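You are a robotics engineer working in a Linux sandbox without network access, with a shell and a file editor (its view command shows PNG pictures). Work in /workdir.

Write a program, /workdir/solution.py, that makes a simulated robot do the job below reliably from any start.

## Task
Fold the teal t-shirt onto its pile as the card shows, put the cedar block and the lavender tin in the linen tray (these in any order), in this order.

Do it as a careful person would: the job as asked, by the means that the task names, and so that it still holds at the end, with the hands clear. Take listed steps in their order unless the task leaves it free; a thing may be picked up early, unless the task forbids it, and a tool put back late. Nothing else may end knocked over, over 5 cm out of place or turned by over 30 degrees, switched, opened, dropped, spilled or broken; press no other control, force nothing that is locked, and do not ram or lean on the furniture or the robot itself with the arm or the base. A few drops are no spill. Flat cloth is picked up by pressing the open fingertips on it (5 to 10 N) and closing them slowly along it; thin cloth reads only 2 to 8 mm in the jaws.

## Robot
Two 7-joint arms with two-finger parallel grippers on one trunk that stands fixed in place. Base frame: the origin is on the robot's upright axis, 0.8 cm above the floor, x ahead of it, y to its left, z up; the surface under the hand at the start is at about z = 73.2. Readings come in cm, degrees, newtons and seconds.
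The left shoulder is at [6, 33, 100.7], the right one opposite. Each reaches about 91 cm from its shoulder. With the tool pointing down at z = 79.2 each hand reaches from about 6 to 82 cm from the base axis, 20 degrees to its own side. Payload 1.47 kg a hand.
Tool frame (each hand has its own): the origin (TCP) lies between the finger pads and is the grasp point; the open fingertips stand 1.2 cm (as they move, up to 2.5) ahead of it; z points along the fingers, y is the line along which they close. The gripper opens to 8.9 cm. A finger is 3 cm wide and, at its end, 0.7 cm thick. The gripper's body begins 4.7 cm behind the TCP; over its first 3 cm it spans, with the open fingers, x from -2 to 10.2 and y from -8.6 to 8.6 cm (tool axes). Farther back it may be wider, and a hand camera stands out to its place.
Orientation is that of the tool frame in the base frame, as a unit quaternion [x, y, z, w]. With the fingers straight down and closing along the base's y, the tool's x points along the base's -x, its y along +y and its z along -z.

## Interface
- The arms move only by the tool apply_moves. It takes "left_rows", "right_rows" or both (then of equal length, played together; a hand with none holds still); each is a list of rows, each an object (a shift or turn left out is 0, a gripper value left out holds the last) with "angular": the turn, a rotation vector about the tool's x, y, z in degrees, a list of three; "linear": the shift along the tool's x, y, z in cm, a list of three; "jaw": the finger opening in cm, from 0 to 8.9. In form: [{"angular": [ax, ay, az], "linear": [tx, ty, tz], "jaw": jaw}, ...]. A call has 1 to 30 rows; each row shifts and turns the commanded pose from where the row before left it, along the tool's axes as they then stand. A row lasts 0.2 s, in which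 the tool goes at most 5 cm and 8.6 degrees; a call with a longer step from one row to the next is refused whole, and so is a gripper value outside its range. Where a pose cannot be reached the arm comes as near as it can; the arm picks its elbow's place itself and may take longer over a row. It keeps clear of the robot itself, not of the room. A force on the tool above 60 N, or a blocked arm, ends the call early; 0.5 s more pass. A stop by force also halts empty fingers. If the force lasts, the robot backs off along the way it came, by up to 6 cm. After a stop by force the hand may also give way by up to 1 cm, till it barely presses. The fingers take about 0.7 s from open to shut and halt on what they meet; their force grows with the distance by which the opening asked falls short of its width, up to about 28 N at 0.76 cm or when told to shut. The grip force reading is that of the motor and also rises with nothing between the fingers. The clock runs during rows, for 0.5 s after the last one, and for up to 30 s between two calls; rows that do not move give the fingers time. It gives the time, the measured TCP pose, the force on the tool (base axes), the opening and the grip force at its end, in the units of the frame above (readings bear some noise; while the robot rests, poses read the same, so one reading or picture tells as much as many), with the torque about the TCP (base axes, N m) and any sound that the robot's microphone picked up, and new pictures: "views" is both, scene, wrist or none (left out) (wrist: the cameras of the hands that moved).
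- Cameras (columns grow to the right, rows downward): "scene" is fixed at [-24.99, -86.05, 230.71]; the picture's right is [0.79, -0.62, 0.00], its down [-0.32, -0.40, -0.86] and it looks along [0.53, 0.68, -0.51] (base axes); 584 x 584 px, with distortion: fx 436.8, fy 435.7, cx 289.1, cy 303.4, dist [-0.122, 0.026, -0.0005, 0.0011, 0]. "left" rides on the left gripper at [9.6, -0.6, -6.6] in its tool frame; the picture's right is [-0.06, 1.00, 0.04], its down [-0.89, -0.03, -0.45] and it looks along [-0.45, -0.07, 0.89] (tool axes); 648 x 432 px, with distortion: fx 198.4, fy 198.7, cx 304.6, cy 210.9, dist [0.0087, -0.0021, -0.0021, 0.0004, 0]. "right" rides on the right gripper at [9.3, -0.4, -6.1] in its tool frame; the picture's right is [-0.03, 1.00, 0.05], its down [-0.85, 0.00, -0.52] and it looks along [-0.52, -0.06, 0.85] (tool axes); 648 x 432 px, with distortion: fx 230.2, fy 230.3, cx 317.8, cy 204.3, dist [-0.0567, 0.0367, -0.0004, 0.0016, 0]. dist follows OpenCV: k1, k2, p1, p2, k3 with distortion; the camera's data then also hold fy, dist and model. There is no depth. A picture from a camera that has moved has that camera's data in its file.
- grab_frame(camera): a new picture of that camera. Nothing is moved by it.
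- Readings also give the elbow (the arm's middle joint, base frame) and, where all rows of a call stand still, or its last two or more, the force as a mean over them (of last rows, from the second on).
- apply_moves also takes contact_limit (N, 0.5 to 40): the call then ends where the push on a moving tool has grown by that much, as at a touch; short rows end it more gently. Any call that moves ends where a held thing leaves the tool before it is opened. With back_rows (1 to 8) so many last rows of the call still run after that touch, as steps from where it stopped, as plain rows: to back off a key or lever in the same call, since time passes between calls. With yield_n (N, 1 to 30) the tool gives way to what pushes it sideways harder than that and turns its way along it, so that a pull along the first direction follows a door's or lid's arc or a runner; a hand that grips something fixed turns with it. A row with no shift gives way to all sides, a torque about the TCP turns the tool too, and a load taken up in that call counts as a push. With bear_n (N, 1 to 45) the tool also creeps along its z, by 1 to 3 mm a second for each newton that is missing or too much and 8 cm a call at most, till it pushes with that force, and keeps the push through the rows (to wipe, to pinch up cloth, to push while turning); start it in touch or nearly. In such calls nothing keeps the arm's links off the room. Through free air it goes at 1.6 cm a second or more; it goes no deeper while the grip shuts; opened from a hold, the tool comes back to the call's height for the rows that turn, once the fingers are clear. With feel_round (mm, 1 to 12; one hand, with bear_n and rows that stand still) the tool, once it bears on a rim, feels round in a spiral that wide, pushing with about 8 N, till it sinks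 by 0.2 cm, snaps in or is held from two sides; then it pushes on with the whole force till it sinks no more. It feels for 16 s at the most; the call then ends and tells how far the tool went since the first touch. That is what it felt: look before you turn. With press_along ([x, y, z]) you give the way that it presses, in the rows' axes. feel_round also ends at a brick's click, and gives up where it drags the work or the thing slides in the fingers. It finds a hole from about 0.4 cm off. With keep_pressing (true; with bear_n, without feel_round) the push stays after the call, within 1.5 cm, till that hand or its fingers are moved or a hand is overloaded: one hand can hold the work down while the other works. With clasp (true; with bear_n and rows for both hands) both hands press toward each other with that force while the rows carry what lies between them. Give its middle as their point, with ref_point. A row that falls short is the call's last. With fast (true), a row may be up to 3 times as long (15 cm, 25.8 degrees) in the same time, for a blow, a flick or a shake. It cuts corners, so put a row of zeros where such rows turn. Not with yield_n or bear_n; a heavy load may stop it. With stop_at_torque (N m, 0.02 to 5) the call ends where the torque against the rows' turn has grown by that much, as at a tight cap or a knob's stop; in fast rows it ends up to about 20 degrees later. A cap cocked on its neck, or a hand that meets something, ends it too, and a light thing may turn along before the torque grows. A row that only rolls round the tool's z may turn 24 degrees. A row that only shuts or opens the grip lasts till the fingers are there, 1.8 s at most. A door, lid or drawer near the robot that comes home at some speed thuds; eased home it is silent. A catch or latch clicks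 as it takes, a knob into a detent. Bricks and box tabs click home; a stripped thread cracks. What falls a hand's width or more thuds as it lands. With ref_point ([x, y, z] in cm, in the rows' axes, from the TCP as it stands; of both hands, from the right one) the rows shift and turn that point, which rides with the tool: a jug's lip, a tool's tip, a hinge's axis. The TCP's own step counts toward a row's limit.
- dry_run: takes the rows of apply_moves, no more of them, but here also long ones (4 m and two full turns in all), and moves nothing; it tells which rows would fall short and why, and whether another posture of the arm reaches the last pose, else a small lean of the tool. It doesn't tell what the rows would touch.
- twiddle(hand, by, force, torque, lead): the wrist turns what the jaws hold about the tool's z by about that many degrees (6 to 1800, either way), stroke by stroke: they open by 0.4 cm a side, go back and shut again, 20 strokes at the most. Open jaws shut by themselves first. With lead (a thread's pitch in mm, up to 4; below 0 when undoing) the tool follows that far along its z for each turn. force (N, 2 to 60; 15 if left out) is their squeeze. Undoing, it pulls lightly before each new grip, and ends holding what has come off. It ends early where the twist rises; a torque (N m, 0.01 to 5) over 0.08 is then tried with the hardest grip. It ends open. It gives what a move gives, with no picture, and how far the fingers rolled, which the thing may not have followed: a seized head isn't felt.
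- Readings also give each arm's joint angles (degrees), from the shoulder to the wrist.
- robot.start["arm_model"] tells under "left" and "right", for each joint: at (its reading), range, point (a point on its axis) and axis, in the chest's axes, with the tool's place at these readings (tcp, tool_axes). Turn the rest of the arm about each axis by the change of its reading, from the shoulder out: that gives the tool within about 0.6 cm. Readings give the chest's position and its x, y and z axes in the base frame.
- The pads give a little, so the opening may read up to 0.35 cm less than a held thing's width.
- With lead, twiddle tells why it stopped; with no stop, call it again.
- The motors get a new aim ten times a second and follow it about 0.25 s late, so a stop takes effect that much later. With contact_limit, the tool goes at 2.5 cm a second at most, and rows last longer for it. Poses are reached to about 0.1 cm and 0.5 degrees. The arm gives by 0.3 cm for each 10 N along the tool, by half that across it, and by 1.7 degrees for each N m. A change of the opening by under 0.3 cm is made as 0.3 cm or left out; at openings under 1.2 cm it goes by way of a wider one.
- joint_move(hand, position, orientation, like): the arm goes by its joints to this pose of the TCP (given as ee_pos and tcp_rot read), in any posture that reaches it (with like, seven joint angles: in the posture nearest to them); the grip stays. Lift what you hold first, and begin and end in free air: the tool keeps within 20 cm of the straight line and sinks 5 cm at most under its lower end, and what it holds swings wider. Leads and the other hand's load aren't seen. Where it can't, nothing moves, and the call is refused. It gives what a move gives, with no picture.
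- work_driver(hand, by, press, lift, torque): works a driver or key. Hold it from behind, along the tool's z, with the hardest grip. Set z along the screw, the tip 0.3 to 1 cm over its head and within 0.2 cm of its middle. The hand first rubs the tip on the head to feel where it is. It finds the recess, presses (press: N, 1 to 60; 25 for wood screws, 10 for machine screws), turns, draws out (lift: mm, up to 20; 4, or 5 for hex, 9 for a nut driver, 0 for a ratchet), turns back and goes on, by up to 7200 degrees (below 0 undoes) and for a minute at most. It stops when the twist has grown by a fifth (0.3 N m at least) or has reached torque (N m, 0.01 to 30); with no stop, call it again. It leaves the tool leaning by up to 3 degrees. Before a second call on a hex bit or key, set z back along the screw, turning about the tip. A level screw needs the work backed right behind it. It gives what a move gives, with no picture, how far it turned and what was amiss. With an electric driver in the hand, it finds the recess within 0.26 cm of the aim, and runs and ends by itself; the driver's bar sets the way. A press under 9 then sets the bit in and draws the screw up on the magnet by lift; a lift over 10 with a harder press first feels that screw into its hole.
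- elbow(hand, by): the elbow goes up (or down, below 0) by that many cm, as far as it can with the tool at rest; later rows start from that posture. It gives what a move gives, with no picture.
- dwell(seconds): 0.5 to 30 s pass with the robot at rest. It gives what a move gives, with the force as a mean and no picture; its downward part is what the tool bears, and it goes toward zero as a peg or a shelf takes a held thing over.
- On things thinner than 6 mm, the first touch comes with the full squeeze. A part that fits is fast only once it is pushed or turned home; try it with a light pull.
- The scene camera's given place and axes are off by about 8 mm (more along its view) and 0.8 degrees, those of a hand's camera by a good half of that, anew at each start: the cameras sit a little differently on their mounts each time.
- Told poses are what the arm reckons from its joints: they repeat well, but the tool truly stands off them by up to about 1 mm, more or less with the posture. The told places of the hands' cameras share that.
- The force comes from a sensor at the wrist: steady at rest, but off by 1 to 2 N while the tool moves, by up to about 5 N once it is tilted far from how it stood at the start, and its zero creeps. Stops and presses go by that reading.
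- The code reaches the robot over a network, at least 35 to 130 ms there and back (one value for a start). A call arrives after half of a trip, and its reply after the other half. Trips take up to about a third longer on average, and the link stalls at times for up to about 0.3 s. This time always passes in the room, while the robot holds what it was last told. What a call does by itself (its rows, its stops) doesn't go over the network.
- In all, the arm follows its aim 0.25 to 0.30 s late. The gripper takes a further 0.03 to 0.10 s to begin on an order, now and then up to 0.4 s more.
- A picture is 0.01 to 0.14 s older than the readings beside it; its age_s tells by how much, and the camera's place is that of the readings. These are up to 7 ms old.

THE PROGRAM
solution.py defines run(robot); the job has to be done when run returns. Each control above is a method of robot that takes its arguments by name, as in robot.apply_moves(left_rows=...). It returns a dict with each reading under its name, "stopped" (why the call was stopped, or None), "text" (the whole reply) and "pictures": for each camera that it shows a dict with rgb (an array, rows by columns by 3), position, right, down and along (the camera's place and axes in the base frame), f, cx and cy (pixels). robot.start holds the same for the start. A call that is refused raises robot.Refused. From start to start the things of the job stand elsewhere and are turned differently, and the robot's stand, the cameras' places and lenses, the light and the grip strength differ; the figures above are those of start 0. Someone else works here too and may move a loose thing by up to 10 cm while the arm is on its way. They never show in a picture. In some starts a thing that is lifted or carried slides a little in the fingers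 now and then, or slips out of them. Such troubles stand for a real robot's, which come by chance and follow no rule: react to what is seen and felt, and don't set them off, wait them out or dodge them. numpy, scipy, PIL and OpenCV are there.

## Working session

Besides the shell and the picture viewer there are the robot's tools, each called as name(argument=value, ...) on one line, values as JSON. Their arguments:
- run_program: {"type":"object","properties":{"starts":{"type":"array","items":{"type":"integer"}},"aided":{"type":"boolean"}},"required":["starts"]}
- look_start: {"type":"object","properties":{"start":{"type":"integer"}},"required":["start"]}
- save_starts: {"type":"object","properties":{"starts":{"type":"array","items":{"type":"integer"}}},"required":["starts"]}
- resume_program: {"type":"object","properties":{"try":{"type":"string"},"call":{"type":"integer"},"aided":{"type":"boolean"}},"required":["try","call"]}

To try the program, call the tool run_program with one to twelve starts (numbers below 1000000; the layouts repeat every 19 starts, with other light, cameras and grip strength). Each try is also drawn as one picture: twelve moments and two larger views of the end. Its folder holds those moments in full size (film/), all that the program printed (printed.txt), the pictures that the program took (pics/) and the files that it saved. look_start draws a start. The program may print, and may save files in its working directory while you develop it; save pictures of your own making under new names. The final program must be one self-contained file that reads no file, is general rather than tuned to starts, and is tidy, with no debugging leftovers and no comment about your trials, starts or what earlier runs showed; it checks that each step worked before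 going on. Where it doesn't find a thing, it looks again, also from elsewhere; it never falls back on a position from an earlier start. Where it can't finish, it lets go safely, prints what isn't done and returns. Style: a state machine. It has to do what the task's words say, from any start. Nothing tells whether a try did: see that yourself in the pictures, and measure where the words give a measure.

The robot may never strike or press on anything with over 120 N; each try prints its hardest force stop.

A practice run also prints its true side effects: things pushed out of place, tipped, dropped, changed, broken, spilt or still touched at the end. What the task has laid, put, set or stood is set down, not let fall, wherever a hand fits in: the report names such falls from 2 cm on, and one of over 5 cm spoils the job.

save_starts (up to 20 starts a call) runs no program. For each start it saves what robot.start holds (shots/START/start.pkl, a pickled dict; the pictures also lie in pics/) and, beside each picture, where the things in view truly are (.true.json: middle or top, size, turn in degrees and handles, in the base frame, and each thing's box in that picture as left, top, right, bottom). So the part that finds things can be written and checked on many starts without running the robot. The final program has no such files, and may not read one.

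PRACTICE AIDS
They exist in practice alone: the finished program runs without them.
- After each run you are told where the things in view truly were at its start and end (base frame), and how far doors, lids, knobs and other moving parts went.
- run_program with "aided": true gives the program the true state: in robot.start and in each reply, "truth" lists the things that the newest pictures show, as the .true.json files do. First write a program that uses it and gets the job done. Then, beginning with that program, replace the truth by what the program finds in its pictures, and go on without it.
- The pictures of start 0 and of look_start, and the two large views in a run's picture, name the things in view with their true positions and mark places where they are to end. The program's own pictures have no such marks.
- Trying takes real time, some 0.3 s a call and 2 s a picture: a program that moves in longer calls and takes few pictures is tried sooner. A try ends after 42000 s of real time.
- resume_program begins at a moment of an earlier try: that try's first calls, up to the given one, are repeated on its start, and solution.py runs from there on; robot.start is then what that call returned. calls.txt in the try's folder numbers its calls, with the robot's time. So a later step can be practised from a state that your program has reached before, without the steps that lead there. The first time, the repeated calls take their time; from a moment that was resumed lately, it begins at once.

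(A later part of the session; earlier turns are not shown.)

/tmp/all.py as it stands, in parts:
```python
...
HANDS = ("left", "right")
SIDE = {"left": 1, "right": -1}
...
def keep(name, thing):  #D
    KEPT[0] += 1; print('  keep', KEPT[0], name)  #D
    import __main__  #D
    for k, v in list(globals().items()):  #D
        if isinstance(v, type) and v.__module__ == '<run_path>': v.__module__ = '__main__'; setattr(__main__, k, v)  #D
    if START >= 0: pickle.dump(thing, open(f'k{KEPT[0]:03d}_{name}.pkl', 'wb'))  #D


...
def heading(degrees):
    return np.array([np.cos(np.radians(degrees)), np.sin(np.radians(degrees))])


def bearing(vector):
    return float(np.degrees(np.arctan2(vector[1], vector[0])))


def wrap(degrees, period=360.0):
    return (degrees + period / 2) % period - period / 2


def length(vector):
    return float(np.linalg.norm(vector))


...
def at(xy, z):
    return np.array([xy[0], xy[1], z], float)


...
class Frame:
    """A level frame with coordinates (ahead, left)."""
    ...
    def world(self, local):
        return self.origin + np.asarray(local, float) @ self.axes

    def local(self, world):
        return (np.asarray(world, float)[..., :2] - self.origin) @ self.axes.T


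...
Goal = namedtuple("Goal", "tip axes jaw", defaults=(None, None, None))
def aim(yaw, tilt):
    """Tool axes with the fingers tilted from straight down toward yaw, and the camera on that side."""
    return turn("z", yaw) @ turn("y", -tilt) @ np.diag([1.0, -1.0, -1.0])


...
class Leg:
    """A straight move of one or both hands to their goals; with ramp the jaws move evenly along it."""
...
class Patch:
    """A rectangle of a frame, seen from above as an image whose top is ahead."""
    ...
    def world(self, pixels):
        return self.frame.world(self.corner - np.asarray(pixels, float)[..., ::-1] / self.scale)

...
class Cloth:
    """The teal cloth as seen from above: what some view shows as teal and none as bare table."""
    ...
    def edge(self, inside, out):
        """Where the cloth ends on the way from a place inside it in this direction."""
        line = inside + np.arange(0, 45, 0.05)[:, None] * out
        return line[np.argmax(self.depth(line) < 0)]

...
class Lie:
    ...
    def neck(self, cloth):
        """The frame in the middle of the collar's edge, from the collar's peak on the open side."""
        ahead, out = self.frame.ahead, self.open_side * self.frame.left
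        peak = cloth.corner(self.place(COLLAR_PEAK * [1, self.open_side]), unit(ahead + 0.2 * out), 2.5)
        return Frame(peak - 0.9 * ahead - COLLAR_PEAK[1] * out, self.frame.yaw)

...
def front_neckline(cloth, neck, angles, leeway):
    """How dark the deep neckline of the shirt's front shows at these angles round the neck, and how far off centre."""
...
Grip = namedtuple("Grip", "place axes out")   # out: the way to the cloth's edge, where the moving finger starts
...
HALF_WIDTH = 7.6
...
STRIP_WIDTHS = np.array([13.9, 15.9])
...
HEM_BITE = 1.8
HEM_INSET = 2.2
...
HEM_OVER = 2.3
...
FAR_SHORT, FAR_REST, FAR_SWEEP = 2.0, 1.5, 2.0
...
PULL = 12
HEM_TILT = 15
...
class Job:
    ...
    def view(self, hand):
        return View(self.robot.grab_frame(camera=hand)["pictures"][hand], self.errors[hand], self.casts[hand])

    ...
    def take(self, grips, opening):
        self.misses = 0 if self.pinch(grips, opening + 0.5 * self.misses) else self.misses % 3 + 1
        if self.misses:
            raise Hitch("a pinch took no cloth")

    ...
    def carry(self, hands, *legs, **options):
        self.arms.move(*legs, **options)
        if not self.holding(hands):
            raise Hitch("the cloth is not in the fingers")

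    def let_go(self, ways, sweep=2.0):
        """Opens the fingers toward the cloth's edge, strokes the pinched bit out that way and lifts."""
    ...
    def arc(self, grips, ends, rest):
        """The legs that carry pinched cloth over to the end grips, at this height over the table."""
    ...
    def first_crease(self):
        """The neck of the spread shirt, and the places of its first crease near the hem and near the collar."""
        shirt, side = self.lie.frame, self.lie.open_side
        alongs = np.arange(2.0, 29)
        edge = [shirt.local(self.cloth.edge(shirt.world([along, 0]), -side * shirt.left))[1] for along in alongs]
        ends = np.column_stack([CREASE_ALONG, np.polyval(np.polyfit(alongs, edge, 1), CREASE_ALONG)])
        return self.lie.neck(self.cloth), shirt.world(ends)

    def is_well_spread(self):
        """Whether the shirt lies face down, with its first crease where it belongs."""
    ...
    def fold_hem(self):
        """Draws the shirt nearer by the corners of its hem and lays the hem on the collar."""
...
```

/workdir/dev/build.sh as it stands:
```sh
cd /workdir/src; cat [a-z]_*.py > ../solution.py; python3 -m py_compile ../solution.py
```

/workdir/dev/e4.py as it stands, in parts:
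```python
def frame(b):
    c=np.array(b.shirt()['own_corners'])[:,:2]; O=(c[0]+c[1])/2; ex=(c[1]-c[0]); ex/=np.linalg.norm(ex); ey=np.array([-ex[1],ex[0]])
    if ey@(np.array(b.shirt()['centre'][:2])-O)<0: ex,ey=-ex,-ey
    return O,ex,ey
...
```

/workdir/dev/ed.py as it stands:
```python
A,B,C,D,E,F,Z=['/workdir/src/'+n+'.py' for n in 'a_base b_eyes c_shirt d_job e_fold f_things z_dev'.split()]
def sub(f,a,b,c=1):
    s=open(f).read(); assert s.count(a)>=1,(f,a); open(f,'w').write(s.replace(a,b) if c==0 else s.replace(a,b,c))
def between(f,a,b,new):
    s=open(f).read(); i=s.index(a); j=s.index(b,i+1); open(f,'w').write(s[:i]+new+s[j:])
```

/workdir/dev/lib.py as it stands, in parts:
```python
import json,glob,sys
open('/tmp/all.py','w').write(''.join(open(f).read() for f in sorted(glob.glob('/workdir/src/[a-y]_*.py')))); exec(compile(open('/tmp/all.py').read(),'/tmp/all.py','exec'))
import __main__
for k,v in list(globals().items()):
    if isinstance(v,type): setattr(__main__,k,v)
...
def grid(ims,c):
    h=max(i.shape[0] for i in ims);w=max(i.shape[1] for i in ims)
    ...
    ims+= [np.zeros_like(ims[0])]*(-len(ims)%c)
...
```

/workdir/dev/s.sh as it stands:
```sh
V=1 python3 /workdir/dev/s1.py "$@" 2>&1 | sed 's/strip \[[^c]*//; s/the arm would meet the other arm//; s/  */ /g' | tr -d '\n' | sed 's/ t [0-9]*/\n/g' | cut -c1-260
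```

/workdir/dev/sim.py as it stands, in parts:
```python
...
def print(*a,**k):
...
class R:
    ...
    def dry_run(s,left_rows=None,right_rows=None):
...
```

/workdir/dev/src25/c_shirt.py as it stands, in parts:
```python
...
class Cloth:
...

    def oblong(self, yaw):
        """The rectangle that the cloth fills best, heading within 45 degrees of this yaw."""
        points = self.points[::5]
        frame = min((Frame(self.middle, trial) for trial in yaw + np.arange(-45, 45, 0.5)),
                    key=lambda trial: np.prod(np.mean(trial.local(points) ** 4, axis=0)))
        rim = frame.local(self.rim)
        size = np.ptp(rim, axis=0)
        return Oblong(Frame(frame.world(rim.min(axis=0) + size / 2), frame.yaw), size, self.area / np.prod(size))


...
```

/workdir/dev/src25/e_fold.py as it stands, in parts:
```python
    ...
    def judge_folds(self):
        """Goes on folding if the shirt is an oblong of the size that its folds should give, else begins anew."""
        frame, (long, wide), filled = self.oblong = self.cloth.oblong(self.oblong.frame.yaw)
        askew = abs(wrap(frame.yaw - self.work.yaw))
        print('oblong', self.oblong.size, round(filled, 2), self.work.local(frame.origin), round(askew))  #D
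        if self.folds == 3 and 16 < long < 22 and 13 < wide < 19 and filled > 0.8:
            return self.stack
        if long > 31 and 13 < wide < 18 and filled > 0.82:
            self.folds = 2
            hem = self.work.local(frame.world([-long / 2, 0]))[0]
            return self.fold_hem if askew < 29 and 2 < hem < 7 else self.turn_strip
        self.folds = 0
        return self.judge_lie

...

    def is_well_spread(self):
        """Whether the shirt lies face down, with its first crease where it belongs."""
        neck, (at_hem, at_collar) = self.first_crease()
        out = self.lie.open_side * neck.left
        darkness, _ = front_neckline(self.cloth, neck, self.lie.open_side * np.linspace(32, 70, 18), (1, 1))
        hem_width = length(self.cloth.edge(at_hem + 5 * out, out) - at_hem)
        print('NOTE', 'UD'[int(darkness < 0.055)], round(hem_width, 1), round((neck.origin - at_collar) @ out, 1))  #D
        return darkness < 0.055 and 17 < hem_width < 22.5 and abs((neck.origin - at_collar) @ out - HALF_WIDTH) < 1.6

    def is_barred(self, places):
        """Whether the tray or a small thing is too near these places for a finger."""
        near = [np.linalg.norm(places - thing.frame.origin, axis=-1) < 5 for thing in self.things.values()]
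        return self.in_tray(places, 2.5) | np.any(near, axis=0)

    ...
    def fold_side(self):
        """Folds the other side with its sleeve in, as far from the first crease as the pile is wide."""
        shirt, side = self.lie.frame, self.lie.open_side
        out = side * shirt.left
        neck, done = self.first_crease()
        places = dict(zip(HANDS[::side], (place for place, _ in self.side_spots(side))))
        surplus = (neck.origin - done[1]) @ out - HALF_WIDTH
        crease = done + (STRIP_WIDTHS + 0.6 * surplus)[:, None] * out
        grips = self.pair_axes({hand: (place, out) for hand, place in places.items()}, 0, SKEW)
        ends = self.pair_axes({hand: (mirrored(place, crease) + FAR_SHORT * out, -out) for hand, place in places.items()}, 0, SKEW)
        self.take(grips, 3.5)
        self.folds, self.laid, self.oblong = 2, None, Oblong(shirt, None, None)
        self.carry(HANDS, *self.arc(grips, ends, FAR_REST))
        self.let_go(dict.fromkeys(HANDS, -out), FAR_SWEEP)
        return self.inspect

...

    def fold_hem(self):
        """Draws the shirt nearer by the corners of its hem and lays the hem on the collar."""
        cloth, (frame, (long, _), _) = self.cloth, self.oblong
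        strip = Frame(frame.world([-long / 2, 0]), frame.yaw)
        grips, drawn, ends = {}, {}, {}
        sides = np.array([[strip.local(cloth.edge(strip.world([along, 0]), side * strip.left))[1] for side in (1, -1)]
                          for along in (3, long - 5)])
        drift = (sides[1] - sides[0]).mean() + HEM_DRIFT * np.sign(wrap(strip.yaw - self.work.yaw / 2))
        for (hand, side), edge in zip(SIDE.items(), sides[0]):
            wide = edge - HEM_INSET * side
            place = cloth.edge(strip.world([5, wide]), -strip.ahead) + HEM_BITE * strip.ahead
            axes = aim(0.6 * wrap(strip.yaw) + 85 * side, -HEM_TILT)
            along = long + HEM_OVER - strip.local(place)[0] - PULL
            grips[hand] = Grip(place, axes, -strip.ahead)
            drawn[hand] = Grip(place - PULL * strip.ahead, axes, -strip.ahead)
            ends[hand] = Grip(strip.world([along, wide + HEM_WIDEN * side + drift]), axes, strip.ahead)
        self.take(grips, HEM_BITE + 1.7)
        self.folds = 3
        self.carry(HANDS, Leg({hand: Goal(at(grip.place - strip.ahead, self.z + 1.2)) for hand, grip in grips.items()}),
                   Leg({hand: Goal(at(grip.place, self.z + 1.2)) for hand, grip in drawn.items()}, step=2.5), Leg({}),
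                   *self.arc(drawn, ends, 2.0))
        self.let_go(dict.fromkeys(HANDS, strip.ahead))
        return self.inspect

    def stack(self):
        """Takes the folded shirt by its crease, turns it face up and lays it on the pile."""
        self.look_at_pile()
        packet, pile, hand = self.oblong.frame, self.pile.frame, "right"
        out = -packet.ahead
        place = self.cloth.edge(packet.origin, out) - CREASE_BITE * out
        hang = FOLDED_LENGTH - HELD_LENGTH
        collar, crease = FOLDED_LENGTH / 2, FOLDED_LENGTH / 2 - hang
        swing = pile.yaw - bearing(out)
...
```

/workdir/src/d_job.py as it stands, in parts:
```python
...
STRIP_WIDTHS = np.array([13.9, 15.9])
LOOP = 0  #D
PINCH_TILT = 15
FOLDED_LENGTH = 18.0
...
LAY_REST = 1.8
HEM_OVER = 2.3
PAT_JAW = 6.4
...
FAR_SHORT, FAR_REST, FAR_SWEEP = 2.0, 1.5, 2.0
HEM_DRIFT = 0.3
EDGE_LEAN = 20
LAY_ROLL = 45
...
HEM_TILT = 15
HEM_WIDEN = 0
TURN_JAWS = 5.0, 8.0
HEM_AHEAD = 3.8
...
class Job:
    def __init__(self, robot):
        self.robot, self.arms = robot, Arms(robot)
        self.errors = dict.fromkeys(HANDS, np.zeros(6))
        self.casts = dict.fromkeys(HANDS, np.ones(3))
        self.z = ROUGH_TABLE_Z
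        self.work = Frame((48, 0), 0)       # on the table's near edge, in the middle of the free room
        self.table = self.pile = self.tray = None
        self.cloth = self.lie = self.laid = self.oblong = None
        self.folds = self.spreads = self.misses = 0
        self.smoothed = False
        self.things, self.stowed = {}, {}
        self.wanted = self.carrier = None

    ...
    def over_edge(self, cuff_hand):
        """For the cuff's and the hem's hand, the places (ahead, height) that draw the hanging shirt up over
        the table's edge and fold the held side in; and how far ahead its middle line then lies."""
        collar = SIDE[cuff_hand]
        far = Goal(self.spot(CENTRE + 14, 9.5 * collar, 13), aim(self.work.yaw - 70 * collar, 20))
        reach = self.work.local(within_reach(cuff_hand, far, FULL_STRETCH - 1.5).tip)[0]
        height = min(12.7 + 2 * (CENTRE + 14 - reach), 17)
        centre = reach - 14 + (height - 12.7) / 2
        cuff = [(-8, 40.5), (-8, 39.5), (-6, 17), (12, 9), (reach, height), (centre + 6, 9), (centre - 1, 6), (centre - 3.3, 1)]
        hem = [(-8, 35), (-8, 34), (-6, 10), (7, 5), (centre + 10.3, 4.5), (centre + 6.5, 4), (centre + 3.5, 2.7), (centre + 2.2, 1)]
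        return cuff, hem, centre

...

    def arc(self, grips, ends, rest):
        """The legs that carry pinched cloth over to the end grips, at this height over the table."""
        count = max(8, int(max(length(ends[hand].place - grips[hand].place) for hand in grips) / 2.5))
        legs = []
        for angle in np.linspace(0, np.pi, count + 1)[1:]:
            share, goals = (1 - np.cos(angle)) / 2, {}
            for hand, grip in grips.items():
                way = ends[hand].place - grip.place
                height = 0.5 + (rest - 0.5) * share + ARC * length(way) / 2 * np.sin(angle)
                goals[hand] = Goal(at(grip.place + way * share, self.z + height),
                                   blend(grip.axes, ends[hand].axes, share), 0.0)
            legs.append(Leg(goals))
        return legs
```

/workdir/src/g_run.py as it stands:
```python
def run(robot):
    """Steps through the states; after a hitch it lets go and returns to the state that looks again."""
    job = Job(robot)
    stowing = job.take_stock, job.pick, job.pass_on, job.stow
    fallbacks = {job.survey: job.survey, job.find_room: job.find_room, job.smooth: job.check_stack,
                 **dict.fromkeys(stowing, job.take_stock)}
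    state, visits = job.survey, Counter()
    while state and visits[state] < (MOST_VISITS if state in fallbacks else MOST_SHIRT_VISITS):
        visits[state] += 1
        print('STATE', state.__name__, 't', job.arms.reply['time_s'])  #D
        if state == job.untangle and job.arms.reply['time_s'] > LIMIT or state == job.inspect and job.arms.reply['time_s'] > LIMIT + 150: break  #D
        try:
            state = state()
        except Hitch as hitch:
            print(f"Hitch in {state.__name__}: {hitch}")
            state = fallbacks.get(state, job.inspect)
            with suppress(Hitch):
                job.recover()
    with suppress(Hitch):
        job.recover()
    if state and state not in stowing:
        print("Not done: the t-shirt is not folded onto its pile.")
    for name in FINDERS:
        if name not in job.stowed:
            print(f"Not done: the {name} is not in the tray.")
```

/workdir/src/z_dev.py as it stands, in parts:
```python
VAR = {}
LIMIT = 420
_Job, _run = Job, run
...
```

```bash
cd /workdir/dev; cat > e27.py <<'EOF'
from ed import *
# trims
sub(D,"        self.folds = self.spreads = self.misses = 0\n","        self.folds = self.spreads = self.misses = 0\n        self.trims = {side: np.zeros(2) for side in (1, -1)}    # where the folded side is let go, by the collar's side\n")
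between(D,"        cuff = [(-8, 40.5)","        return cuff, hem, centre",
"""        cuff_end, hem_end = centre + np.array([-2.5, 3.8]) + self.trims[collar]
        cuff = [(-8, 40.5), (-8, 39.5), (-6, 17), (12, 9), (reach, height),
                (cuff_end + 9, 9), (cuff_end + 2.3, 6), (cuff_end, 1)]
        hem = [(-8, 35), (-8, 34), (-6, 10), (7, 5), (centre + 10.3, 4.5),
               (hem_end + 3.5, 4), (hem_end + 1.2, 2.7), (hem_end, 1)]
""")
between(E,"    def is_well_spread","    def is_barred",'''    def is_well_spread(self):
        """Whether the shirt lies face down, with its first crease where it belongs; trims the next spread by it."""
        neck, (at_hem, at_collar) = self.first_crease()
        side = self.lie.open_side
        out = side * neck.left
        darkness, _ = front_neckline(self.cloth, neck, side * np.linspace(32, 70, 18), (1, 1))
        errors = np.array([(neck.origin - at_collar) @ out - HALF_WIDTH,
                           length(self.cloth.edge(at_hem + 5 * out, out) - at_hem) - STRIP_WIDTHS[0] - FLAP_WIDTH])
        self.trims[side] = np.clip(self.trims[side] - 0.8 * errors, -2, 2.5)
        print('NOTE', 'UD'[int(darkness < 0.03)], *errors.round(1))  #D
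        return darkness < 0.03 and abs(errors[0]) < 1.5 and -1.5 < errors[1] < 2

''')
sub(E,"""        crease = done + (STRIP_WIDTHS + 0.6 * surplus)[:, None] * out
""","""        widths = STRIP_WIDTHS + 0.6 * surplus
        widths[0] = min(widths[0], length(self.cloth.edge(done[0] + 5 * out, out) - done[0]) - FLAP_WIDTH)
        crease = done + widths[:, None] * out
""")
sub(D,"LOOP = 0  #D\n","FLAP_WIDTH = 5.6            # a narrower flap does not stay folded\n")
between(E,"    def fold_hem","    def stack",'''    def fold_hem(self):
        """Draws the shirt nearer by the corners of its hem, lifts them, and lays them on the collar as it then lies."""
        cloth, (frame, (long, _), _) = self.cloth, self.oblong
        strip = Frame(cloth.between_sides(frame, 3 - long / 2) - 3 * frame.ahead, frame.yaw)
        grips = {}
        for hand, side in SIDE.items():
            inside = cloth.edge(strip.world([3, 0]), side * strip.left) - HEM_INSET * side * strip.left
            place = cloth.edge(inside + 2 * strip.ahead, -strip.ahead) + HEM_BITE * strip.ahead
            grips[hand] = Grip(place, aim(0.6 * wrap(strip.yaw) + 85 * side, -HEM_TILT), -strip.ahead)
        drawn = {hand: grip._replace(place=grip.place + PULL * grip.out) for hand, grip in grips.items()}
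        hem = strip.world([-PULL, 0])

        def folding(yaw):
            ends = {hand: grip._replace(place=Frame(hem, yaw).world([long + HEM_OVER, 0] + strip.local(grip.place) * [-1, 1]))
                    for hand, grip in grips.items()}
            legs = self.arc(drawn, ends, 2.0, 14)
            return legs[:7], legs[7:]

        self.take(grips, HEM_BITE + 1.7)
        self.folds = 3
        self.carry(HANDS, Leg({hand: Goal(at(grip.place + grip.out, self.z + 1.2)) for hand, grip in grips.items()}),
                   Leg({hand: Goal(at(grip.place, self.z + 1.2)) for hand, grip in drawn.items()}, step=2.5), Leg({}),
                   *folding(strip.yaw)[0], Leg({}))
        cloth = Cloth([self.view(hand) for hand in HANDS], Patch(Frame(hem, strip.yaw), (long - 12, long + 5), (-16, 16), 8), self.z + 0.6)
        keep('half', (cloth.views, self.work, self.z + .3, self.robot.dry_run(left_rows=[{}]).get('truth')))  #D
        yaw = bearing(np.mean([cloth.between_sides(Frame(hem, strip.yaw), long - back) for back in (4, 5, 6, 7)], axis=0) - hem)
        print('NOTE drift', round(np.radians(wrap(yaw - strip.yaw)) * long, 1))  #D
        self.carry(HANDS, *folding(yaw)[1])
        self.let_go(dict.fromkeys(HANDS, heading(yaw)))
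        return self.inspect

''')
sub(C,"    def oblong(self, yaw):",'''    def between_sides(self, frame, ahead):
        """The middle between the cloth's left and right edges, so far ahead in this frame."""
        return np.mean([self.edge(frame.world([ahead, 0]), side * frame.left) for side in (1, -1)], axis=0)

    def oblong(self, yaw):''')
sub(D,"    def arc(self, grips, ends, rest):","    def arc(self, grips, ends, rest, count):")
sub(D,"        count = max(8, int(max(length(ends[hand].place - grips[hand].place) for hand in grips) / 2.5))\n","")
sub(E,"self.arc(grips, ends, FAR_REST)","self.arc(grips, ends, FAR_REST, 8)")
sub(D,"HEM_DRIFT = 0.3\n",""); sub(D,"HEM_WIDEN = 0\n",""); sub(D,"HEM_OVER = 2.3","HEM_OVER = 1.9")
sub(E,"16 < long < 22 and 13 < wide < 19 and filled > 0.8:","16 < long < 20.5 and 13 < wide < 17 and filled > 0.85:")
sub(E,"long > 31 and 13 < wide < 18 and filled > 0.82:","31 < long < 37 and 13 < wide < 16.5 and filled > 0.85:")
EOF
python3 e27.py; sh build.sh; cat s1.py | head -80; grep -n "fold_hem" s1.py
```

```text
from sim import *
import lib
def lie_at(j,a,l,yaw,fold=(0,99)): return Lie(*j.work.world([a,l]),j.work.yaw+yaw,*fold)
for name in sys.argv[1:]:
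  if '=' in name: exec(name,vars(lib)); continue
  for i,c in enumerate(CASES):
    j=make(Job,*c); sg=-1 if name[-1]=='-' else 1; st=name.strip('+-'); j.variant=lib.__dict__.get('VV',0); j.things={'t':Thing(Frame(j.work.world([10,27]),0),np.array([5,5.]))}
    j.lie=lie_at(j,24,-17*sg,90*sg,(-90*sg,7.5)); fr=j.lie.frame
    if st=='flat': j.lie=lie_at(j,2.5,0,0); st='spread'
    if st=='away': j.lie=lie_at(j,8,3,0,(0,7.5)); st='spread'
    if st=='toward': j.lie=lie_at(j,29,0,180,(0,7.5)); st='spread'
    if st=='diag': j.lie=lie_at(j,39.5,3-9.6*sg,144*sg,(-143*sg,3.2)); st='spread'
    if st=='cuffs': j.lie=lie_at(j,39.5,3-9.6*sg,144*sg,(-143*sg,3.2)); st='hang_by_cuffs'
    j.shape=lambda p:j.lie.depth(p)>0
    if st in('fold_hem','stack'): k=sg if st=='fold_hem' else lib.__dict__.get('K',1); fr=Frame(j.work.world([3.8,np.clip(j.work.local([50,-lib.HEM_ASIDE*k])[1],-9,9)]),c[2]/2+22*k)
    if st in('fold_hem','turn_strip'): j.shape=box(fr,(0,35),7.5)
    if st=='stack': j.shape=box(fr,(5.5,23.3),7.5); 
    print(name,c,end=' ')
    try:
        j.cloth=j.look_at_cloth(); j.oblong=j.cloth.oblong(fr.yaw)
        if st=='pick':
            j.robot.g=3; j.wanted='cedar block'; j.things[j.wanted]=Thing(Frame(j.work.world([8,38]),i*30+5*sg),np.array([6,3.])); FINDERS[j.wanted]=lambda *a:j.things[j.wanted]
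            x=j.pick
            while x!=j.take_stock: x=x()
        else:
            x=getattr(j,st)(); print(x.__name__[:3])
            if x==j.lay_out: x()
        j.look_at_cloth()
    except Hitch as e: print('HITCH',e,end=' ')
    print(f'clear {j.robot.clear:.0f} body {j.robot.body:.0f} wind {j.robot.wind.astype(int)} t {j.robot.t:.0f}')
15:    if st in('fold_hem','stack'): k=sg if st=='fold_hem' else lib.__dict__.get('K',1); fr=Frame(j.work.world([3.8,np.clip(j.work.local([50,-lib.HEM_ASIDE*k])[1],-9,9)]),c[2]/2+22*k)
16:    if st in('fold_hem','turn_strip'): j.shape=box(fr,(0,35),7.5)
```

```bash
cd /workdir/dev; python3 - <<'EOF'
from ed import *
G='/workdir/src/g_run.py'
sub(G,"        if state == job.untangle and","        if state.__name__ in STOPS or state == job.untangle and")
sub(Z,"LIMIT = 420","LIMIT = 330\nSTOPS = ('take_stock', 'fetch')")
EOF
sh build.sh; sh s.sh fold_hem+ fold_hem- spread+ fold_side-
```

```text
fold_hem+ (45, -10, -6) NOTE drift 0.1 ins clear 5 body 26 wind [ 21 27 29 134]
fold_hem+ (50, -10, 6) NOTE drift 0.1 ins clear 5 body 29 wind [ 19 28 36 140]
fold_hem+ (45, 0, 7) NOTE drift 0.1 ins clear 5 body 26 wind [ 19 33 24 146]
fold_hem+ (50, 0, -7) NOTE drift 0.1 ins clear 5 body 28 wind [ 27 22 28 127]
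fold_hem+ (45, 12, -5) NOTE drift -0.1 ins clear 5 body 25 wind [ 17 38 34 114]
fold_hem+ (50, 12, 5) NOTE drift -0.1 ins clear 5 body 30 wind [ 18 26 34 118]
fold_hem- (45, -10, -6) NOTE drift 0.1 ins clear 5 body 27 wind [ 18 29 29 127]
fold_hem- (50, -10, 6) NOTE drift 0.1 ins clear 5 body 28 wind [ 24 31 36 116]
fold_hem- (45, 0, 7) NOTE drift -0.1 ins clear 5 body 25 wind [ 23 26 25 131]
fold_hem- (50, 0, -7) NOTE drift -0.1 ins clear 6 body 30 wind [ 20 25 28 139]
fold_hem- (45, 12, -5) NOTE drift 0.1 ins clear 5 body 25 wind [ 19 34 34 146]
fold_hem- (50, 12, 5) NOTE drift 0.1 ins clear 5 body 29 wind [ 22 21 34 130]
spread+ (45, -10, -6) spread left centre 24.0 askew 18 35 20 ins clear 5 body 27 wind [ 72 65 66 105]
spread+ (50, -10, 6) spread left centre 24.0 askew 18 35 20 ins clear 5 body 28 wind [ 42 50 47 104]
spread+ (45, 0, 7) spread left centre 24.0 askew 18 35 20 ins clear 5 body 28 wind [41 22 38 91]
spread+ (50, 0, -7) spread left centre 24.0 askew 18 35 20 ins clear 5 body 30 wind [27 22 33 97]
spread+ (45, 12, -5) spread left centre 24.0 askew 18 35 20 ins clear 5 body 23 wind [ 68 60 65 106]
spread+ (50, 12, 5) spread left centre 24.0 askew 18 35 20 ins clear 5 body 30 wind [47 49 52 93]
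fold_side- (45, -10, -6) ins clear 3 body 32 wind [31 21 29 62]
fold_side- (50, -10, 6) ins clear 4 body 32 wind [26 28 36 74]
fold_side- (45, 0, 7) ins clear 3 body 31 wind [26 18 27 59]
fold_side- (50, 0, -7) ins clear 3 body 34 wind [18 16 30 61]
fold_side- (45, 12, -5) ins clear 3 body 30 wind [33 33 34 78]
fold_side- (50, 12, 5) ins clear 4 body 33 wind [24 50 34 68]
```

run_program(starts=[51,52,53,54,55,56,57,58,59,60,62,63], aided=true)

```text
start 51: the program ran to its end; ended at 528 s after 250 calls; force stops 0; side effects: none; picture: runs/027_start51/film.png
truly, at the start (base frame, cm): teal baby t-shirt middle [83.6, 19.7, 77.1], its own corners (two of the hem, then the upper outer ends) [[88.4, 20.1, 74.6], [89.2, 27.7, 74.8], [90.8, 26.8, 74.6], [88.3, 10.4, 75.5]], the middle of its top edge [82.3, 24.0, 77.1], 23% lying open; cedar block middle [60.3, 39.8, 75.4], turned -89.0 degrees; linen tray top [65.9, -38.3, 74.8], turned -94.0 degrees; lavender tin middle [55.9, 26.3, 75.6], turned -7.0 degrees; folded baby t-shirt middle [60.9, -38.5, 77.8], turned -92.0 degrees; folded baby t-shirt middle [61.5, -37.9, 75.8], turned -95.0 degrees; linen tray middle [65.9, -38.3, 75.5], turned -94.0 degrees
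truly, at the end (base frame, cm): teal baby t-shirt middle [59.7, -38.3, 79.9], its own corners (two of the hem, then the upper outer ends) [[69.4, -35.5, 80.4], [69.0, -41.9, 81.2], [61.4, -34.4, 80.2], [61.2, -42.7, 79.8]], the middle of its top edge [67.6, -39.2, 80.7], 28% lying open; cedar block middle [60.3, 39.8, 75.4], turned -89.0 degrees; linen tray top [65.9, -38.3, 74.8], turned -94.0 degrees; lavender tin middle [55.9, 26.3, 75.6], turned -7.0 degrees; folded baby t-shirt middle [60.4, -38.4, 77.8], turned -92.0 degrees; folded baby t-shirt middle [61.5, -37.9, 75.8], turned -95.0 degrees; linen tray middle [65.9, -38.3, 75.5], turned -94.0 degrees; folding card middle [89.3, -37.3, 86.1], turned -93.0 degrees
truly, parts that move: brown carton back bottom flap turns from 90 (shut) to 0 (open) degrees: 0 at the start, 0 to 0 on the way, 0 at the end

start 52: the program ran to its end; ended at 275 s after 141 calls; force stops 0; side effects: none; picture: runs/027_start52/film.png
truly, at the start (base frame, cm): teal baby t-shirt middle [76.3, 17.4, 77.9], its own corners (two of the hem, then the upper outer ends) [[81.1, 21.1, 74.6], [77.7, 19.5, 74.6], [68.0, 22.2, 75.1], [79.9, 8.3, 74.6]], the middle of its top edge [68.1, 12.8, 75.2], 24% lying open; cedar block middle [59.2, 30.3, 75.5], turned -114.0 degrees; linen tray top [67.2, -44.8, 74.9], turned -91.0 degrees; lavender tin middle [58.5, 18.4, 75.6], turned -13.0 degrees; folded baby t-shirt middle [62.6, -45.2, 77.9], turned -90.0 degrees; folded baby t-shirt middle [63.2, -44.6, 75.9], turned -93.0 degrees; linen tray middle [67.2, -44.8, 75.6], turned -91.0 degrees
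truly, at the end (base frame, cm): teal baby t-shirt middle [61.5, -44.8, 80.0], its own corners (two of the hem, then the upper outer ends) [[71.7, -40.0, 80.3], [70.3, -47.0, 80.3], [64.2, -40.1, 80.8], [62.2, -48.3, 79.9]], the middle of its top edge [69.9, -44.1, 80.6], 28% lying open; cedar block middle [59.2, 30.3, 75.5], turned -114.0 degrees; linen tray top [67.2, -44.8, 74.9], turned -91.0 degrees; lavender tin middle [58.5, 18.4, 75.6], turned -13.0 degrees; folded baby t-shirt middle [62.6, -45.2, 77.9], turned -90.0 degrees; folded baby t-shirt middle [63.2, -44.6, 75.9], turned -93.0 degrees; linen tray middle [67.2, -44.8, 75.6], turned -91.0 degrees; folding card middle [90.3, -46.1, 86.1], turned -88.0 degrees
truly, parts that move: brown carton left wall turns from 90 (shut) to 0 (open) degrees: 2 at the start, 2 to 2 on the way, 2 at the end; brown carton left bottom flap turns from 90 (shut) to 0 (open) degrees: 0 at the start, 0 to 0 on the way, 0 at the end; brown carton front bottom flap turns from 90 (shut) to 0 (open) degrees: 0 at the start, 0 to 0 on the way, 0 at the end

start 53: the program ran to its end; ended at 479 s after 233 calls; force stops 0; side effects: none; picture: runs/027_start53/film.png
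truly, at the start (base frame, cm): teal baby t-shirt middle [77.0, 37.9, 77.6], its own corners (two of the hem, then the upper outer ends) [[81.5, 42.0, 74.4], [78.3, 40.2, 74.4], [68.4, 42.2, 74.9], [81.2, 29.1, 74.4]], the middle of its top edge [69.2, 32.8, 75.0], 24% lying open; cedar block middle [57.6, 45.5, 75.3], turned -92.0 degrees; lavender tin middle [60.8, 36.4, 75.4], turned -1.0 degrees; folded baby t-shirt middle [68.0, -27.7, 77.7], turned -88.0 degrees; folded baby t-shirt middle [68.5, -27.0, 75.7], turned -91.0 degrees; linen tray middle [72.4, -27.1, 75.4], turned -90.0 degrees
truly, at the end (base frame, cm): teal baby t-shirt middle [67.3, -28.1, 80.0], its own corners (two of the hem, then the upper outer ends) [[76.4, -23.5, 79.5], [73.9, -32.4, 78.8], [68.6, -21.9, 80.6], [69.0, -35.0, 80.2]], the middle of its top edge [76.4, -26.9, 79.3], 26% lying open; cedar block middle [57.6, 45.5, 75.3], turned -92.0 degrees; linen tray top [72.4, -27.1, 74.7], turned -90.0 degrees; lavender tin middle [60.8, 36.4, 75.4], turned -1.0 degrees; folded baby t-shirt middle [68.0, -27.7, 77.7], turned -88.0 degrees; folded baby t-shirt middle [68.5, -27.0, 75.7], turned -91.0 degrees; linen tray middle [72.4, -27.1, 75.4], turned -90.0 degrees; folding card middle [95.4, -22.9, 85.9], turned -89.0 degrees
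truly, parts that move: brown carton back bottom flap turns from 90 (shut) to 0 (open) degrees: 0 at the start, 0 to 0 on the way, 0 at the end; brown carton front bottom flap turns from 90 (shut) to 0 (open) degrees: 0 at the start, 0 to 0 on the way, 0 at the end; brown carton left bottom flap turns from 90 (shut) to 0 (open) degrees: 0 at the start, 0 to 0 on the way, 0 at the end; brown carton left wall turns from 90 (shut) to 0 (open) degrees: 2 at the start, 2 to 2 on the way, 2 at the end

start 54: the program ran to its end; ended at 287 s after 142 calls; force stops 0; side effects: none; picture: runs/027_start54/film.png
truly, at the start (base frame, cm): teal baby t-shirt middle [74.2, 29.0, 76.5], its own corners (two of the hem, then the upper outer ends) [[78.6, 33.2, 73.3], [75.4, 31.3, 73.3], [65.4, 33.0, 73.8], [78.6, 20.3, 73.3]], the middle of its top edge [66.5, 23.6, 73.9], 24% lying open; cedar block middle [52.1, 40.6, 74.2], turned -96.0 degrees; linen tray top [71.8, -38.3, 73.6], turned -83.0 degrees; lavender tin middle [59.7, 28.5, 74.2], turned 5.0 degrees
truly, at the end (base frame, cm): teal baby t-shirt middle [66.0, -39.8, 78.9], its own corners (two of the hem, then the upper outer ends) [[74.5, -32.2, 77.2], [74.4, -40.7, 78.8], [69.2, -33.6, 79.1], [66.0, -44.5, 78.5]], the middle of its top edge [74.7, -37.9, 78.9], 28% lying open; cedar block middle [52.1, 40.6, 74.2], turned -96.0 degrees; linen tray top [71.8, -38.3, 73.6], turned -83.0 degrees; lavender tin middle [59.7, 28.5, 74.2], turned 5.0 degrees; folded baby t-shirt middle [66.7, -39.5, 76.6], turned -82.0 degrees; folded baby t-shirt middle [67.4, -38.7, 74.6], turned -84.0 degrees; linen tray middle [71.8, -38.3, 74.3], turned -83.0 degrees; folding card middle [94.7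, -33.7, 84.8], turned -84.0 degrees
truly, parts that move: brown carton left bottom flap turns from 90 (shut) to 0 (open) degrees: 0 at the start, 0 to 0 on the way, 0 at the end; brown carton front bottom flap turns from 90 (shut) to 0 (open) degrees: 0 at the start, 0 to 0 on the way, 0 at the end; brown carton back wall turns from 90 (shut) to 0 (open) degrees: 178 at the start, 178 to 178 on the way, 178 at the end; brown carton back bottom flap turns from 90 (shut) to 0 (open) degrees: 0 at the start, 0 to 0 on the way, 0 at the end

start 55: the program ran to its end; ended at 347 s after 166 calls; force stops 0; side effects: none; picture: runs/027_start55/film.png
truly, at the start (base frame, cm): teal baby t-shirt middle [76.2, 25.9, 78.0], its own corners (two of the hem, then the upper outer ends) [[78.9, 27.2, 75.1], [81.5, 21.0, 75.1], [79.7, 18.0, 75.1], [70.8, 31.7, 75.2]], the middle of its top edge [77.5, 23.1, 78.7], 23% lying open; cedar block middle [56.1, 39.1, 76.0], turned -76.0 degrees; linen tray top [68.6, -41.3, 75.4], turned -89.0 degrees; lavender tin middle [54.3, 27.7, 76.0], turned -17.0 degrees; folded baby t-shirt middle [63.9, -41.9, 78.4], turned -87.0 degrees; folded baby t-shirt middle [64.4, -41.3, 76.4], turned -90.0 degrees
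truly, at the end (base frame, cm): teal baby t-shirt middle [62.6, -41.9, 80.6], its own corners (two of the hem, then the upper outer ends) [[71.5, -39.0, 80.7], [71.7, -43.9, 80.8], [64.3, -35.6, 80.9], [63.2, -46.3, 80.4]], the middle of its top edge [71.0, -41.6, 80.7], 26% lying open; cedar block middle [56.1, 39.1, 76.0], turned -76.0 degrees; linen tray top [68.6, -41.3, 75.4], turned -89.0 degrees; lavender tin middle [54.3, 27.7, 76.0], turned -17.0 degrees; folded baby t-shirt middle [63.9, -41.9, 78.4], turned -87.0 degrees; folded baby t-shirt middle [64.4, -41.3, 76.4], turned -90.0 degrees; linen tray middle [68.6, -41.3, 76.1], turned -89.0 degrees; folding card middle [91.0, -35.8, 86.6], turned -87.0 degrees
truly, parts that move: brown carton back wall turns from 90 (shut) to 0 (open) degrees: 178 at the start, 178 to 178 on the way, 178 at the end; brown carton back bottom flap turns from 90 (shut) to 0 (open) degrees: 0 at the start, 0 to 0 on the way, 0 at the end; brown carton back top flap turns from 90 (shut) to 0 (open) degrees: 0 at the start, 0 to 0 on the way, 0 at the end

start 56: the program ran to its end; ended at 323 s after 165 calls; force stops 0; side effects: none; picture: runs/027_start56/film.png
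truly, at the start (base frame, cm): teal baby t-shirt middle [76.1, 25.4, 76.5], its own corners (two of the hem, then the upper outer ends) [[82.0, 28.3, 75.2], [86.2, 20.5, 74.5], [84.1, 18.9, 75.3], [72.0, 29.1, 74.4]], the middle of its top edge [76.9, 22.6, 77.2], 27% lying open; cedar block middle [56.9, 33.8, 75.4], turned -121.0 degrees; lavender tin middle [56.8, 25.3, 75.4], turned 6.0 degrees
truly, at the end (base frame, cm): teal baby t-shirt middle [67.6, -42.3, 79.9], its own corners (two of the hem, then the upper outer ends) [[77.3, -38.4, 80.1], [77.0, -44.4, 79.9], [70.2, -36.9, 80.7], [68.9, -47.5, 79.9]], the middle of its top edge [75.8, -40.5, 80.0], 25% lying open; cedar block middle [56.9, 33.8, 75.4], turned -121.0 degrees; linen tray top [73.9, -41.5, 74.7], turned -88.0 degrees; lavender tin middle [56.8, 25.3, 75.4], turned 6.0 degrees; folded baby t-shirt middle [67.7, -42.1, 77.7], turned -86.0 degrees; folded baby t-shirt middle [69.6, -41.5, 75.7], turned -90.0 degrees; linen tray middle [73.9, -41.5, 75.4], turned -88.0 degrees; folding card middle [97.6, -34.4, 86.0], turned -86.0 degrees
truly, parts that move: brown carton left wall turns from 90 (shut) to 0 (open) degrees: 2 at the start, 2 to 2 on the way, 2 at the end; brown carton left bottom flap turns from 90 (shut) to 0 (open) degrees: 0 at the start, 0 to 0 on the way, 0 at the end; brown carton front bottom flap turns from 90 (shut) to 0 (open) degrees: 0 at the start, 0 to 0 on the way, 0 at the end; brown carton back wall turns from 90 (shut) to 0 (open) degrees: 178 at the start, 178 to 178 on the way, 178 at the end; brown carton back bottom flap turns from 90 (shut) to 0 (open) degrees: 0 at the start, 0 to 0 on the way, 0 at the end; brown carton right bottom flap turns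 from 90 (shut) to 0 (open) degrees: -0 at the start, -0 to -0 on the way, -0 at the end

start 57: the program ran to its end; ended at 330 s after 166 calls; force stops 0; side effects: none; picture: runs/027_start57/film.png
truly, at the start (base frame, cm): teal baby t-shirt middle [76.3, 33.1, 76.2], its own corners (two of the hem, then the upper outer ends) [[79.0, 34.5, 73.3], [81.6, 28.3, 73.3], [79.8, 25.3, 73.2], [70.8, 38.8, 73.4]], the middle of its top edge [77.6, 30.4, 76.9], 23% lying open; cedar block middle [55.1, 48.0, 74.2], turned -113.0 degrees; linen tray top [68.2, -31.5, 73.6], turned -89.0 degrees; lavender tin middle [60.8, 32.9, 74.3], turned -24.0 degrees; folded baby t-shirt middle [63.5, -32.1, 76.6], turned -88.0 degrees; folded baby t-shirt middle [64.0, -31.5, 74.6], turned -91.0 degrees; linen tray middle [68.2, -31.5, 74.3], turned -89.0 degrees
truly, at the end (base frame, cm): teal baby t-shirt middle [62.6, -32.3, 78.7], its own corners (two of the hem, then the upper outer ends) [[71.1, -26.3, 77.7], [72.1, -39.1, 78.3], [65.2, -28.0, 79.6], [64.1, -36.4, 78.4]], the middle of its top edge [71.4, -30.6, 78.1], 30% lying open; cedar block middle [55.1, 48.0, 74.2], turned -113.0 degrees; linen tray top [68.2, -31.5, 73.6], turned -89.0 degrees; lavender tin middle [60.8, 32.9, 74.3], turned -24.0 degrees; folded baby t-shirt middle [63.5, -32.1, 76.6], turned -88.0 degrees; folded baby t-shirt middle [64.0, -31.5, 74.6], turned -91.0 degrees; linen tray middle [68.2, -31.5, 74.3], turned -89.0 degrees; folding card middle [92.1, -31.7, 84.8], turned -88.0 degrees
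truly, parts that move: brown carton back wall turns from 90 (shut) to 0 (open) degrees: 178 at the start, 178 to 178 on the way, 178 at the end; brown carton back bottom flap turns from 90 (shut) to 0 (open) degrees: 0 at the start, 0 to 0 on the way, 0 at the end

start 58: the program ran to its end; ended at 485 s after 241 calls; force stops 0; side effects: none; picture: runs/027_start58/film.png
truly, at the start (base frame, cm): teal baby t-shirt middle [79.9, 12.0, 78.3], its own corners (two of the hem, then the upper outer ends) [[84.9, 15.4, 75.1], [81.4, 14.1, 75.1], [71.9, 17.4, 75.6], [82.8, 2.7, 75.1]], the middle of its top edge [71.4, 8.0, 75.7], 24% lying open; cedar block middle [59.1, 25.7, 75.9], turned -95.0 degrees; linen tray top [65.2, -46.6, 75.4], turned -92.0 degrees; lavender tin middle [59.2, 11.0, 76.1], turned -18.0 degrees; folded baby t-shirt middle [60.7, -47.0, 78.4], turned -91.0 degrees; folded baby t-shirt middle [61.2, -46.4, 76.4], turned -93.0 degrees; linen tray middle [65.2, -46.6, 76.1], turned -92.0 degrees
truly, at the end (base frame, cm): teal baby t-shirt middle [58.9, -47.1, 80.5], its own corners (two of the hem, then the upper outer ends) [[68.2, -43.9, 81.1], [67.5, -49.7, 80.2], [59.7, -42.4, 80.3], [59.7, -52.6, 80.9]], the middle of its top edge [67.6, -48.2, 80.7], 24% lying open; cedar block middle [59.1, 25.7, 75.9], turned -95.0 degrees; linen tray top [65.2, -46.6, 75.4], turned -92.0 degrees; lavender tin middle [59.2, 11.0, 76.1], turned -18.0 degrees; folded baby t-shirt middle [60.6, -47.0, 78.4], turned -91.0 degrees; folded baby t-shirt middle [61.2, -46.4, 76.4], turned -93.0 degrees; linen tray middle [65.2, -46.6, 76.1], turned -92.0 degrees; folding card middle [87.7, -53.8, 86.6], turned -95.0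 degrees
truly, parts that move: brown carton left wall turns from 90 (shut) to 0 (open) degrees: 2 at the start, 2 to 2 on the way, 2 at the end; brown carton left bottom flap turns from 90 (shut) to 0 (open) degrees: 0 at the start, 0 to 0 on the way, 0 at the end; brown carton front bottom flap turns from 90 (shut) to 0 (open) degrees: 0 at the start, 0 to 0 on the way, 0 at the end

start 59: the program ran to its end; ended at 240 s after 117 calls; force stops 0; side effects: none; picture: runs/027_start59/film.png
truly, at the start (base frame, cm): teal baby t-shirt middle [80.7, 21.4, 76.8], its own corners (two of the hem, then the upper outer ends) [[78.0, 20.3, 73.9], [75.8, 26.6, 73.9], [77.7, 29.4, 73.8], [85.8, 15.3, 74.0]], the middle of its top edge [79.6, 24.2, 77.5], 22% lying open; cedar block middle [63.7, 38.1, 74.7], turned -48.0 degrees; linen tray top [67.3, -42.4, 74.2], turned -97.0 degrees; lavender tin middle [60.9, 23.9, 74.8], turned 10.0 degrees; folded baby t-shirt middle [62.2, -42.4, 77.2], turned -95.0 degrees; folded baby t-shirt middle [62.8, -41.8, 75.2], turned -98.0 degrees
truly, at the end (base frame, cm): teal baby t-shirt middle [61.5, -42.1, 79.6], its own corners (two of the hem, then the upper outer ends) [[70.0, -39.4, 78.5], [70.6, -47.2, 79.3], [61.7, -37.2, 79.6], [64.8, -47.5, 80.0]], the middle of its top edge [70.0, -45.3, 79.7], 26% lying open; cedar block middle [63.7, 38.1, 74.7], turned -48.0 degrees; linen tray top [67.3, -42.4, 74.2], turned -97.0 degrees; lavender tin middle [60.9, 23.9, 74.8], turned 10.0 degrees; folded baby t-shirt middle [62.2, -42.4, 77.2], turned -95.0 degrees; folded baby t-shirt middle [62.8, -41.8, 75.2], turned -98.0 degrees; linen tray middle [67.3, -42.4, 74.9], turned -97.0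 degrees; folding card middle [91.1, -41.6, 85.4], turned -94.0 degrees

start 60: the program ran to its end; ended at 345 s after 158 calls; force stops 0; side effects: none; picture: runs/027_start60/film.png
truly, at the start (base frame, cm): teal baby t-shirt middle [76.5, 38.1, 76.9], its own corners (two of the hem, then the upper outer ends) [[81.2, 42.1, 73.7], [77.9, 40.4, 73.7], [68.1, 42.7, 74.1], [80.5, 29.2, 73.6]], the middle of its top edge [68.6, 33.3, 74.2], 24% lying open; cedar block middle [56.0, 49.6, 74.6], turned -91.0 degrees; linen tray top [70.5, -23.5, 73.9], turned -90.0 degrees; lavender tin middle [56.4, 39.0, 74.7], turned 3.0 degrees; folded baby t-shirt middle [65.9, -24.0, 76.9], turned -89.0 degrees; folded baby t-shirt middle [66.4, -23.4, 74.9], turned -92.0 degrees; linen tray middle [70.5, -23.5, 74.6], turned -90.0 degrees
truly, at the end (base frame, cm): teal baby t-shirt middle [78.7, 15.1, 74.7], its own corners (two of the hem, then the upper outer ends) [[77.0, 0.1, 77.4], [71.0, 12.5, 73.7], [79.2, 37.7, 74.4], [80.0, -1.4, 74.7]], the middle of its top edge [73.1, 17.9, 74.4], 35% lying open; cedar block middle [56.0, 49.6, 74.6], turned -91.0 degrees; linen tray top [70.5, -23.5, 73.9], turned -90.0 degrees; lavender tin middle [56.4, 39.0, 74.7], turned 3.0 degrees; folded baby t-shirt middle [65.9, -24.0, 76.9], turned -89.0 degrees; folded baby t-shirt middle [66.4, -23.4, 74.9], turned -92.0 degrees; linen tray middle [70.5, -23.5, 74.6], turned -90.0 degrees
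truly, parts that move: brown carton back bottom flap turns from 90 (shut) to 0 (open) degrees: 0 at the start, 0 to 0 on the way, 0 at the end

start 62: the program ran to its end; ended at 225 s after 108 calls; force stops 0; side effects: none; picture: runs/027_start62/film.png
truly, at the start (base frame, cm): teal baby t-shirt middle [77.7, 35.9, 77.5], its own corners (two of the hem, then the upper outer ends) [[73.3, 31.7, 74.3], [76.5, 33.6, 74.3], [86.4, 31.7, 74.7], [73.4, 44.6, 74.2]], the middle of its top edge [85.5, 41.1, 74.8], 24% lying open; cedar block middle [55.1, 47.4, 75.1], turned -71.0 degrees; linen tray top [73.3, -26.0, 74.5], turned -87.0 degrees; lavender tin middle [56.2, 34.6, 75.3], turned 36.0 degrees; folded baby t-shirt middle [68.4, -26.8, 77.5], turned -86.0 degrees; folded baby t-shirt middle [68.9, -26.1, 75.5], turned -88.0 degrees; linen tray middle [73.3, -26.0, 75.2], turned -87.0 degrees
truly, at the end (base frame, cm): teal baby t-shirt middle [67.2, -27.1, 80.2], its own corners (two of the hem, then the upper outer ends) [[76.0, -23.3, 79.8], [74.5, -27.6, 79.8], [66.5, -22.0, 80.6], [69.6, -29.7, 80.5]], the middle of its top edge [75.1, -27.8, 80.1], 24% lying open; cedar block middle [55.1, 47.4, 75.1], turned -71.0 degrees; linen tray top [73.3, -26.0, 74.5], turned -87.0 degrees; lavender tin middle [56.2, 34.6, 75.3], turned 36.0 degrees; folded baby t-shirt middle [67.9, -26.8, 77.5], turned -85.0 degrees; folded baby t-shirt middle [68.7, -26.1, 75.5], turned -88.0 degrees; linen tray middle [73.3, -26.0, 75.2], turned -87.0 degrees; folding card middle [96.1, -23.1, 85.8], turned -84.0 degrees
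truly, parts that move: brown carton back wall turns from 90 (shut) to 0 (open) degrees: 178 at the start, 178 to 178 on the way, 178 at the end; brown carton back top flap turns from 90 (shut) to 0 (open) degrees: 0 at the start, 0 to 0 on the way, 0 at the end; brown carton back bottom flap turns from 90 (shut) to 0 (open) degrees: 0 at the start, 0 to 0 on the way, 0 at the end

start 63: the program ran to its end; ended at 303 s after 148 calls; force stops 0; side effects: none; picture: runs/027_start63/film.png
truly, at the start (base frame, cm): teal baby t-shirt middle [76.7, 42.0, 76.1], its own corners (two of the hem, then the upper outer ends) [[79.3, 43.6, 73.3], [82.4, 37.6, 73.3], [80.9, 34.6, 73.2], [70.8, 47.3, 73.3]], the middle of its top edge [78.3, 39.4, 76.9], 23% lying open; cedar block middle [54.4, 54.0, 74.1], turned -127.0 degrees; linen tray top [74.7, -24.3, 73.6], turned -85.0 degrees; lavender tin middle [58.2, 43.9, 74.2], turned 11.0 degrees
truly, at the end (base frame, cm): teal baby t-shirt middle [69.0, -25.6, 78.7], its own corners (two of the hem, then the upper outer ends) [[77.7, -21.2, 78.6], [78.2, -27.6, 78.5], [70.0, -20.0, 79.4], [70.9, -31.6, 78.7]], the middle of its top edge [77.6, -24.4, 78.5], 25% lying open; cedar block middle [54.4, 54.0, 74.1], turned -127.0 degrees; linen tray top [74.7, -24.3, 73.6], turned -85.0 degrees; lavender tin middle [58.2, 43.9, 74.2], turned 11.0 degrees; folded baby t-shirt middle [69.8, -25.3, 76.6], turned -84.0 degrees; folded baby t-shirt middle [70.3, -24.6, 74.6], turned -86.0 degrees; linen tray middle [74.7, -24.3, 74.3], turned -85.0 degrees; folding card middle [97.4, -20.6, 84.8], turned -84.0 degrees
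```

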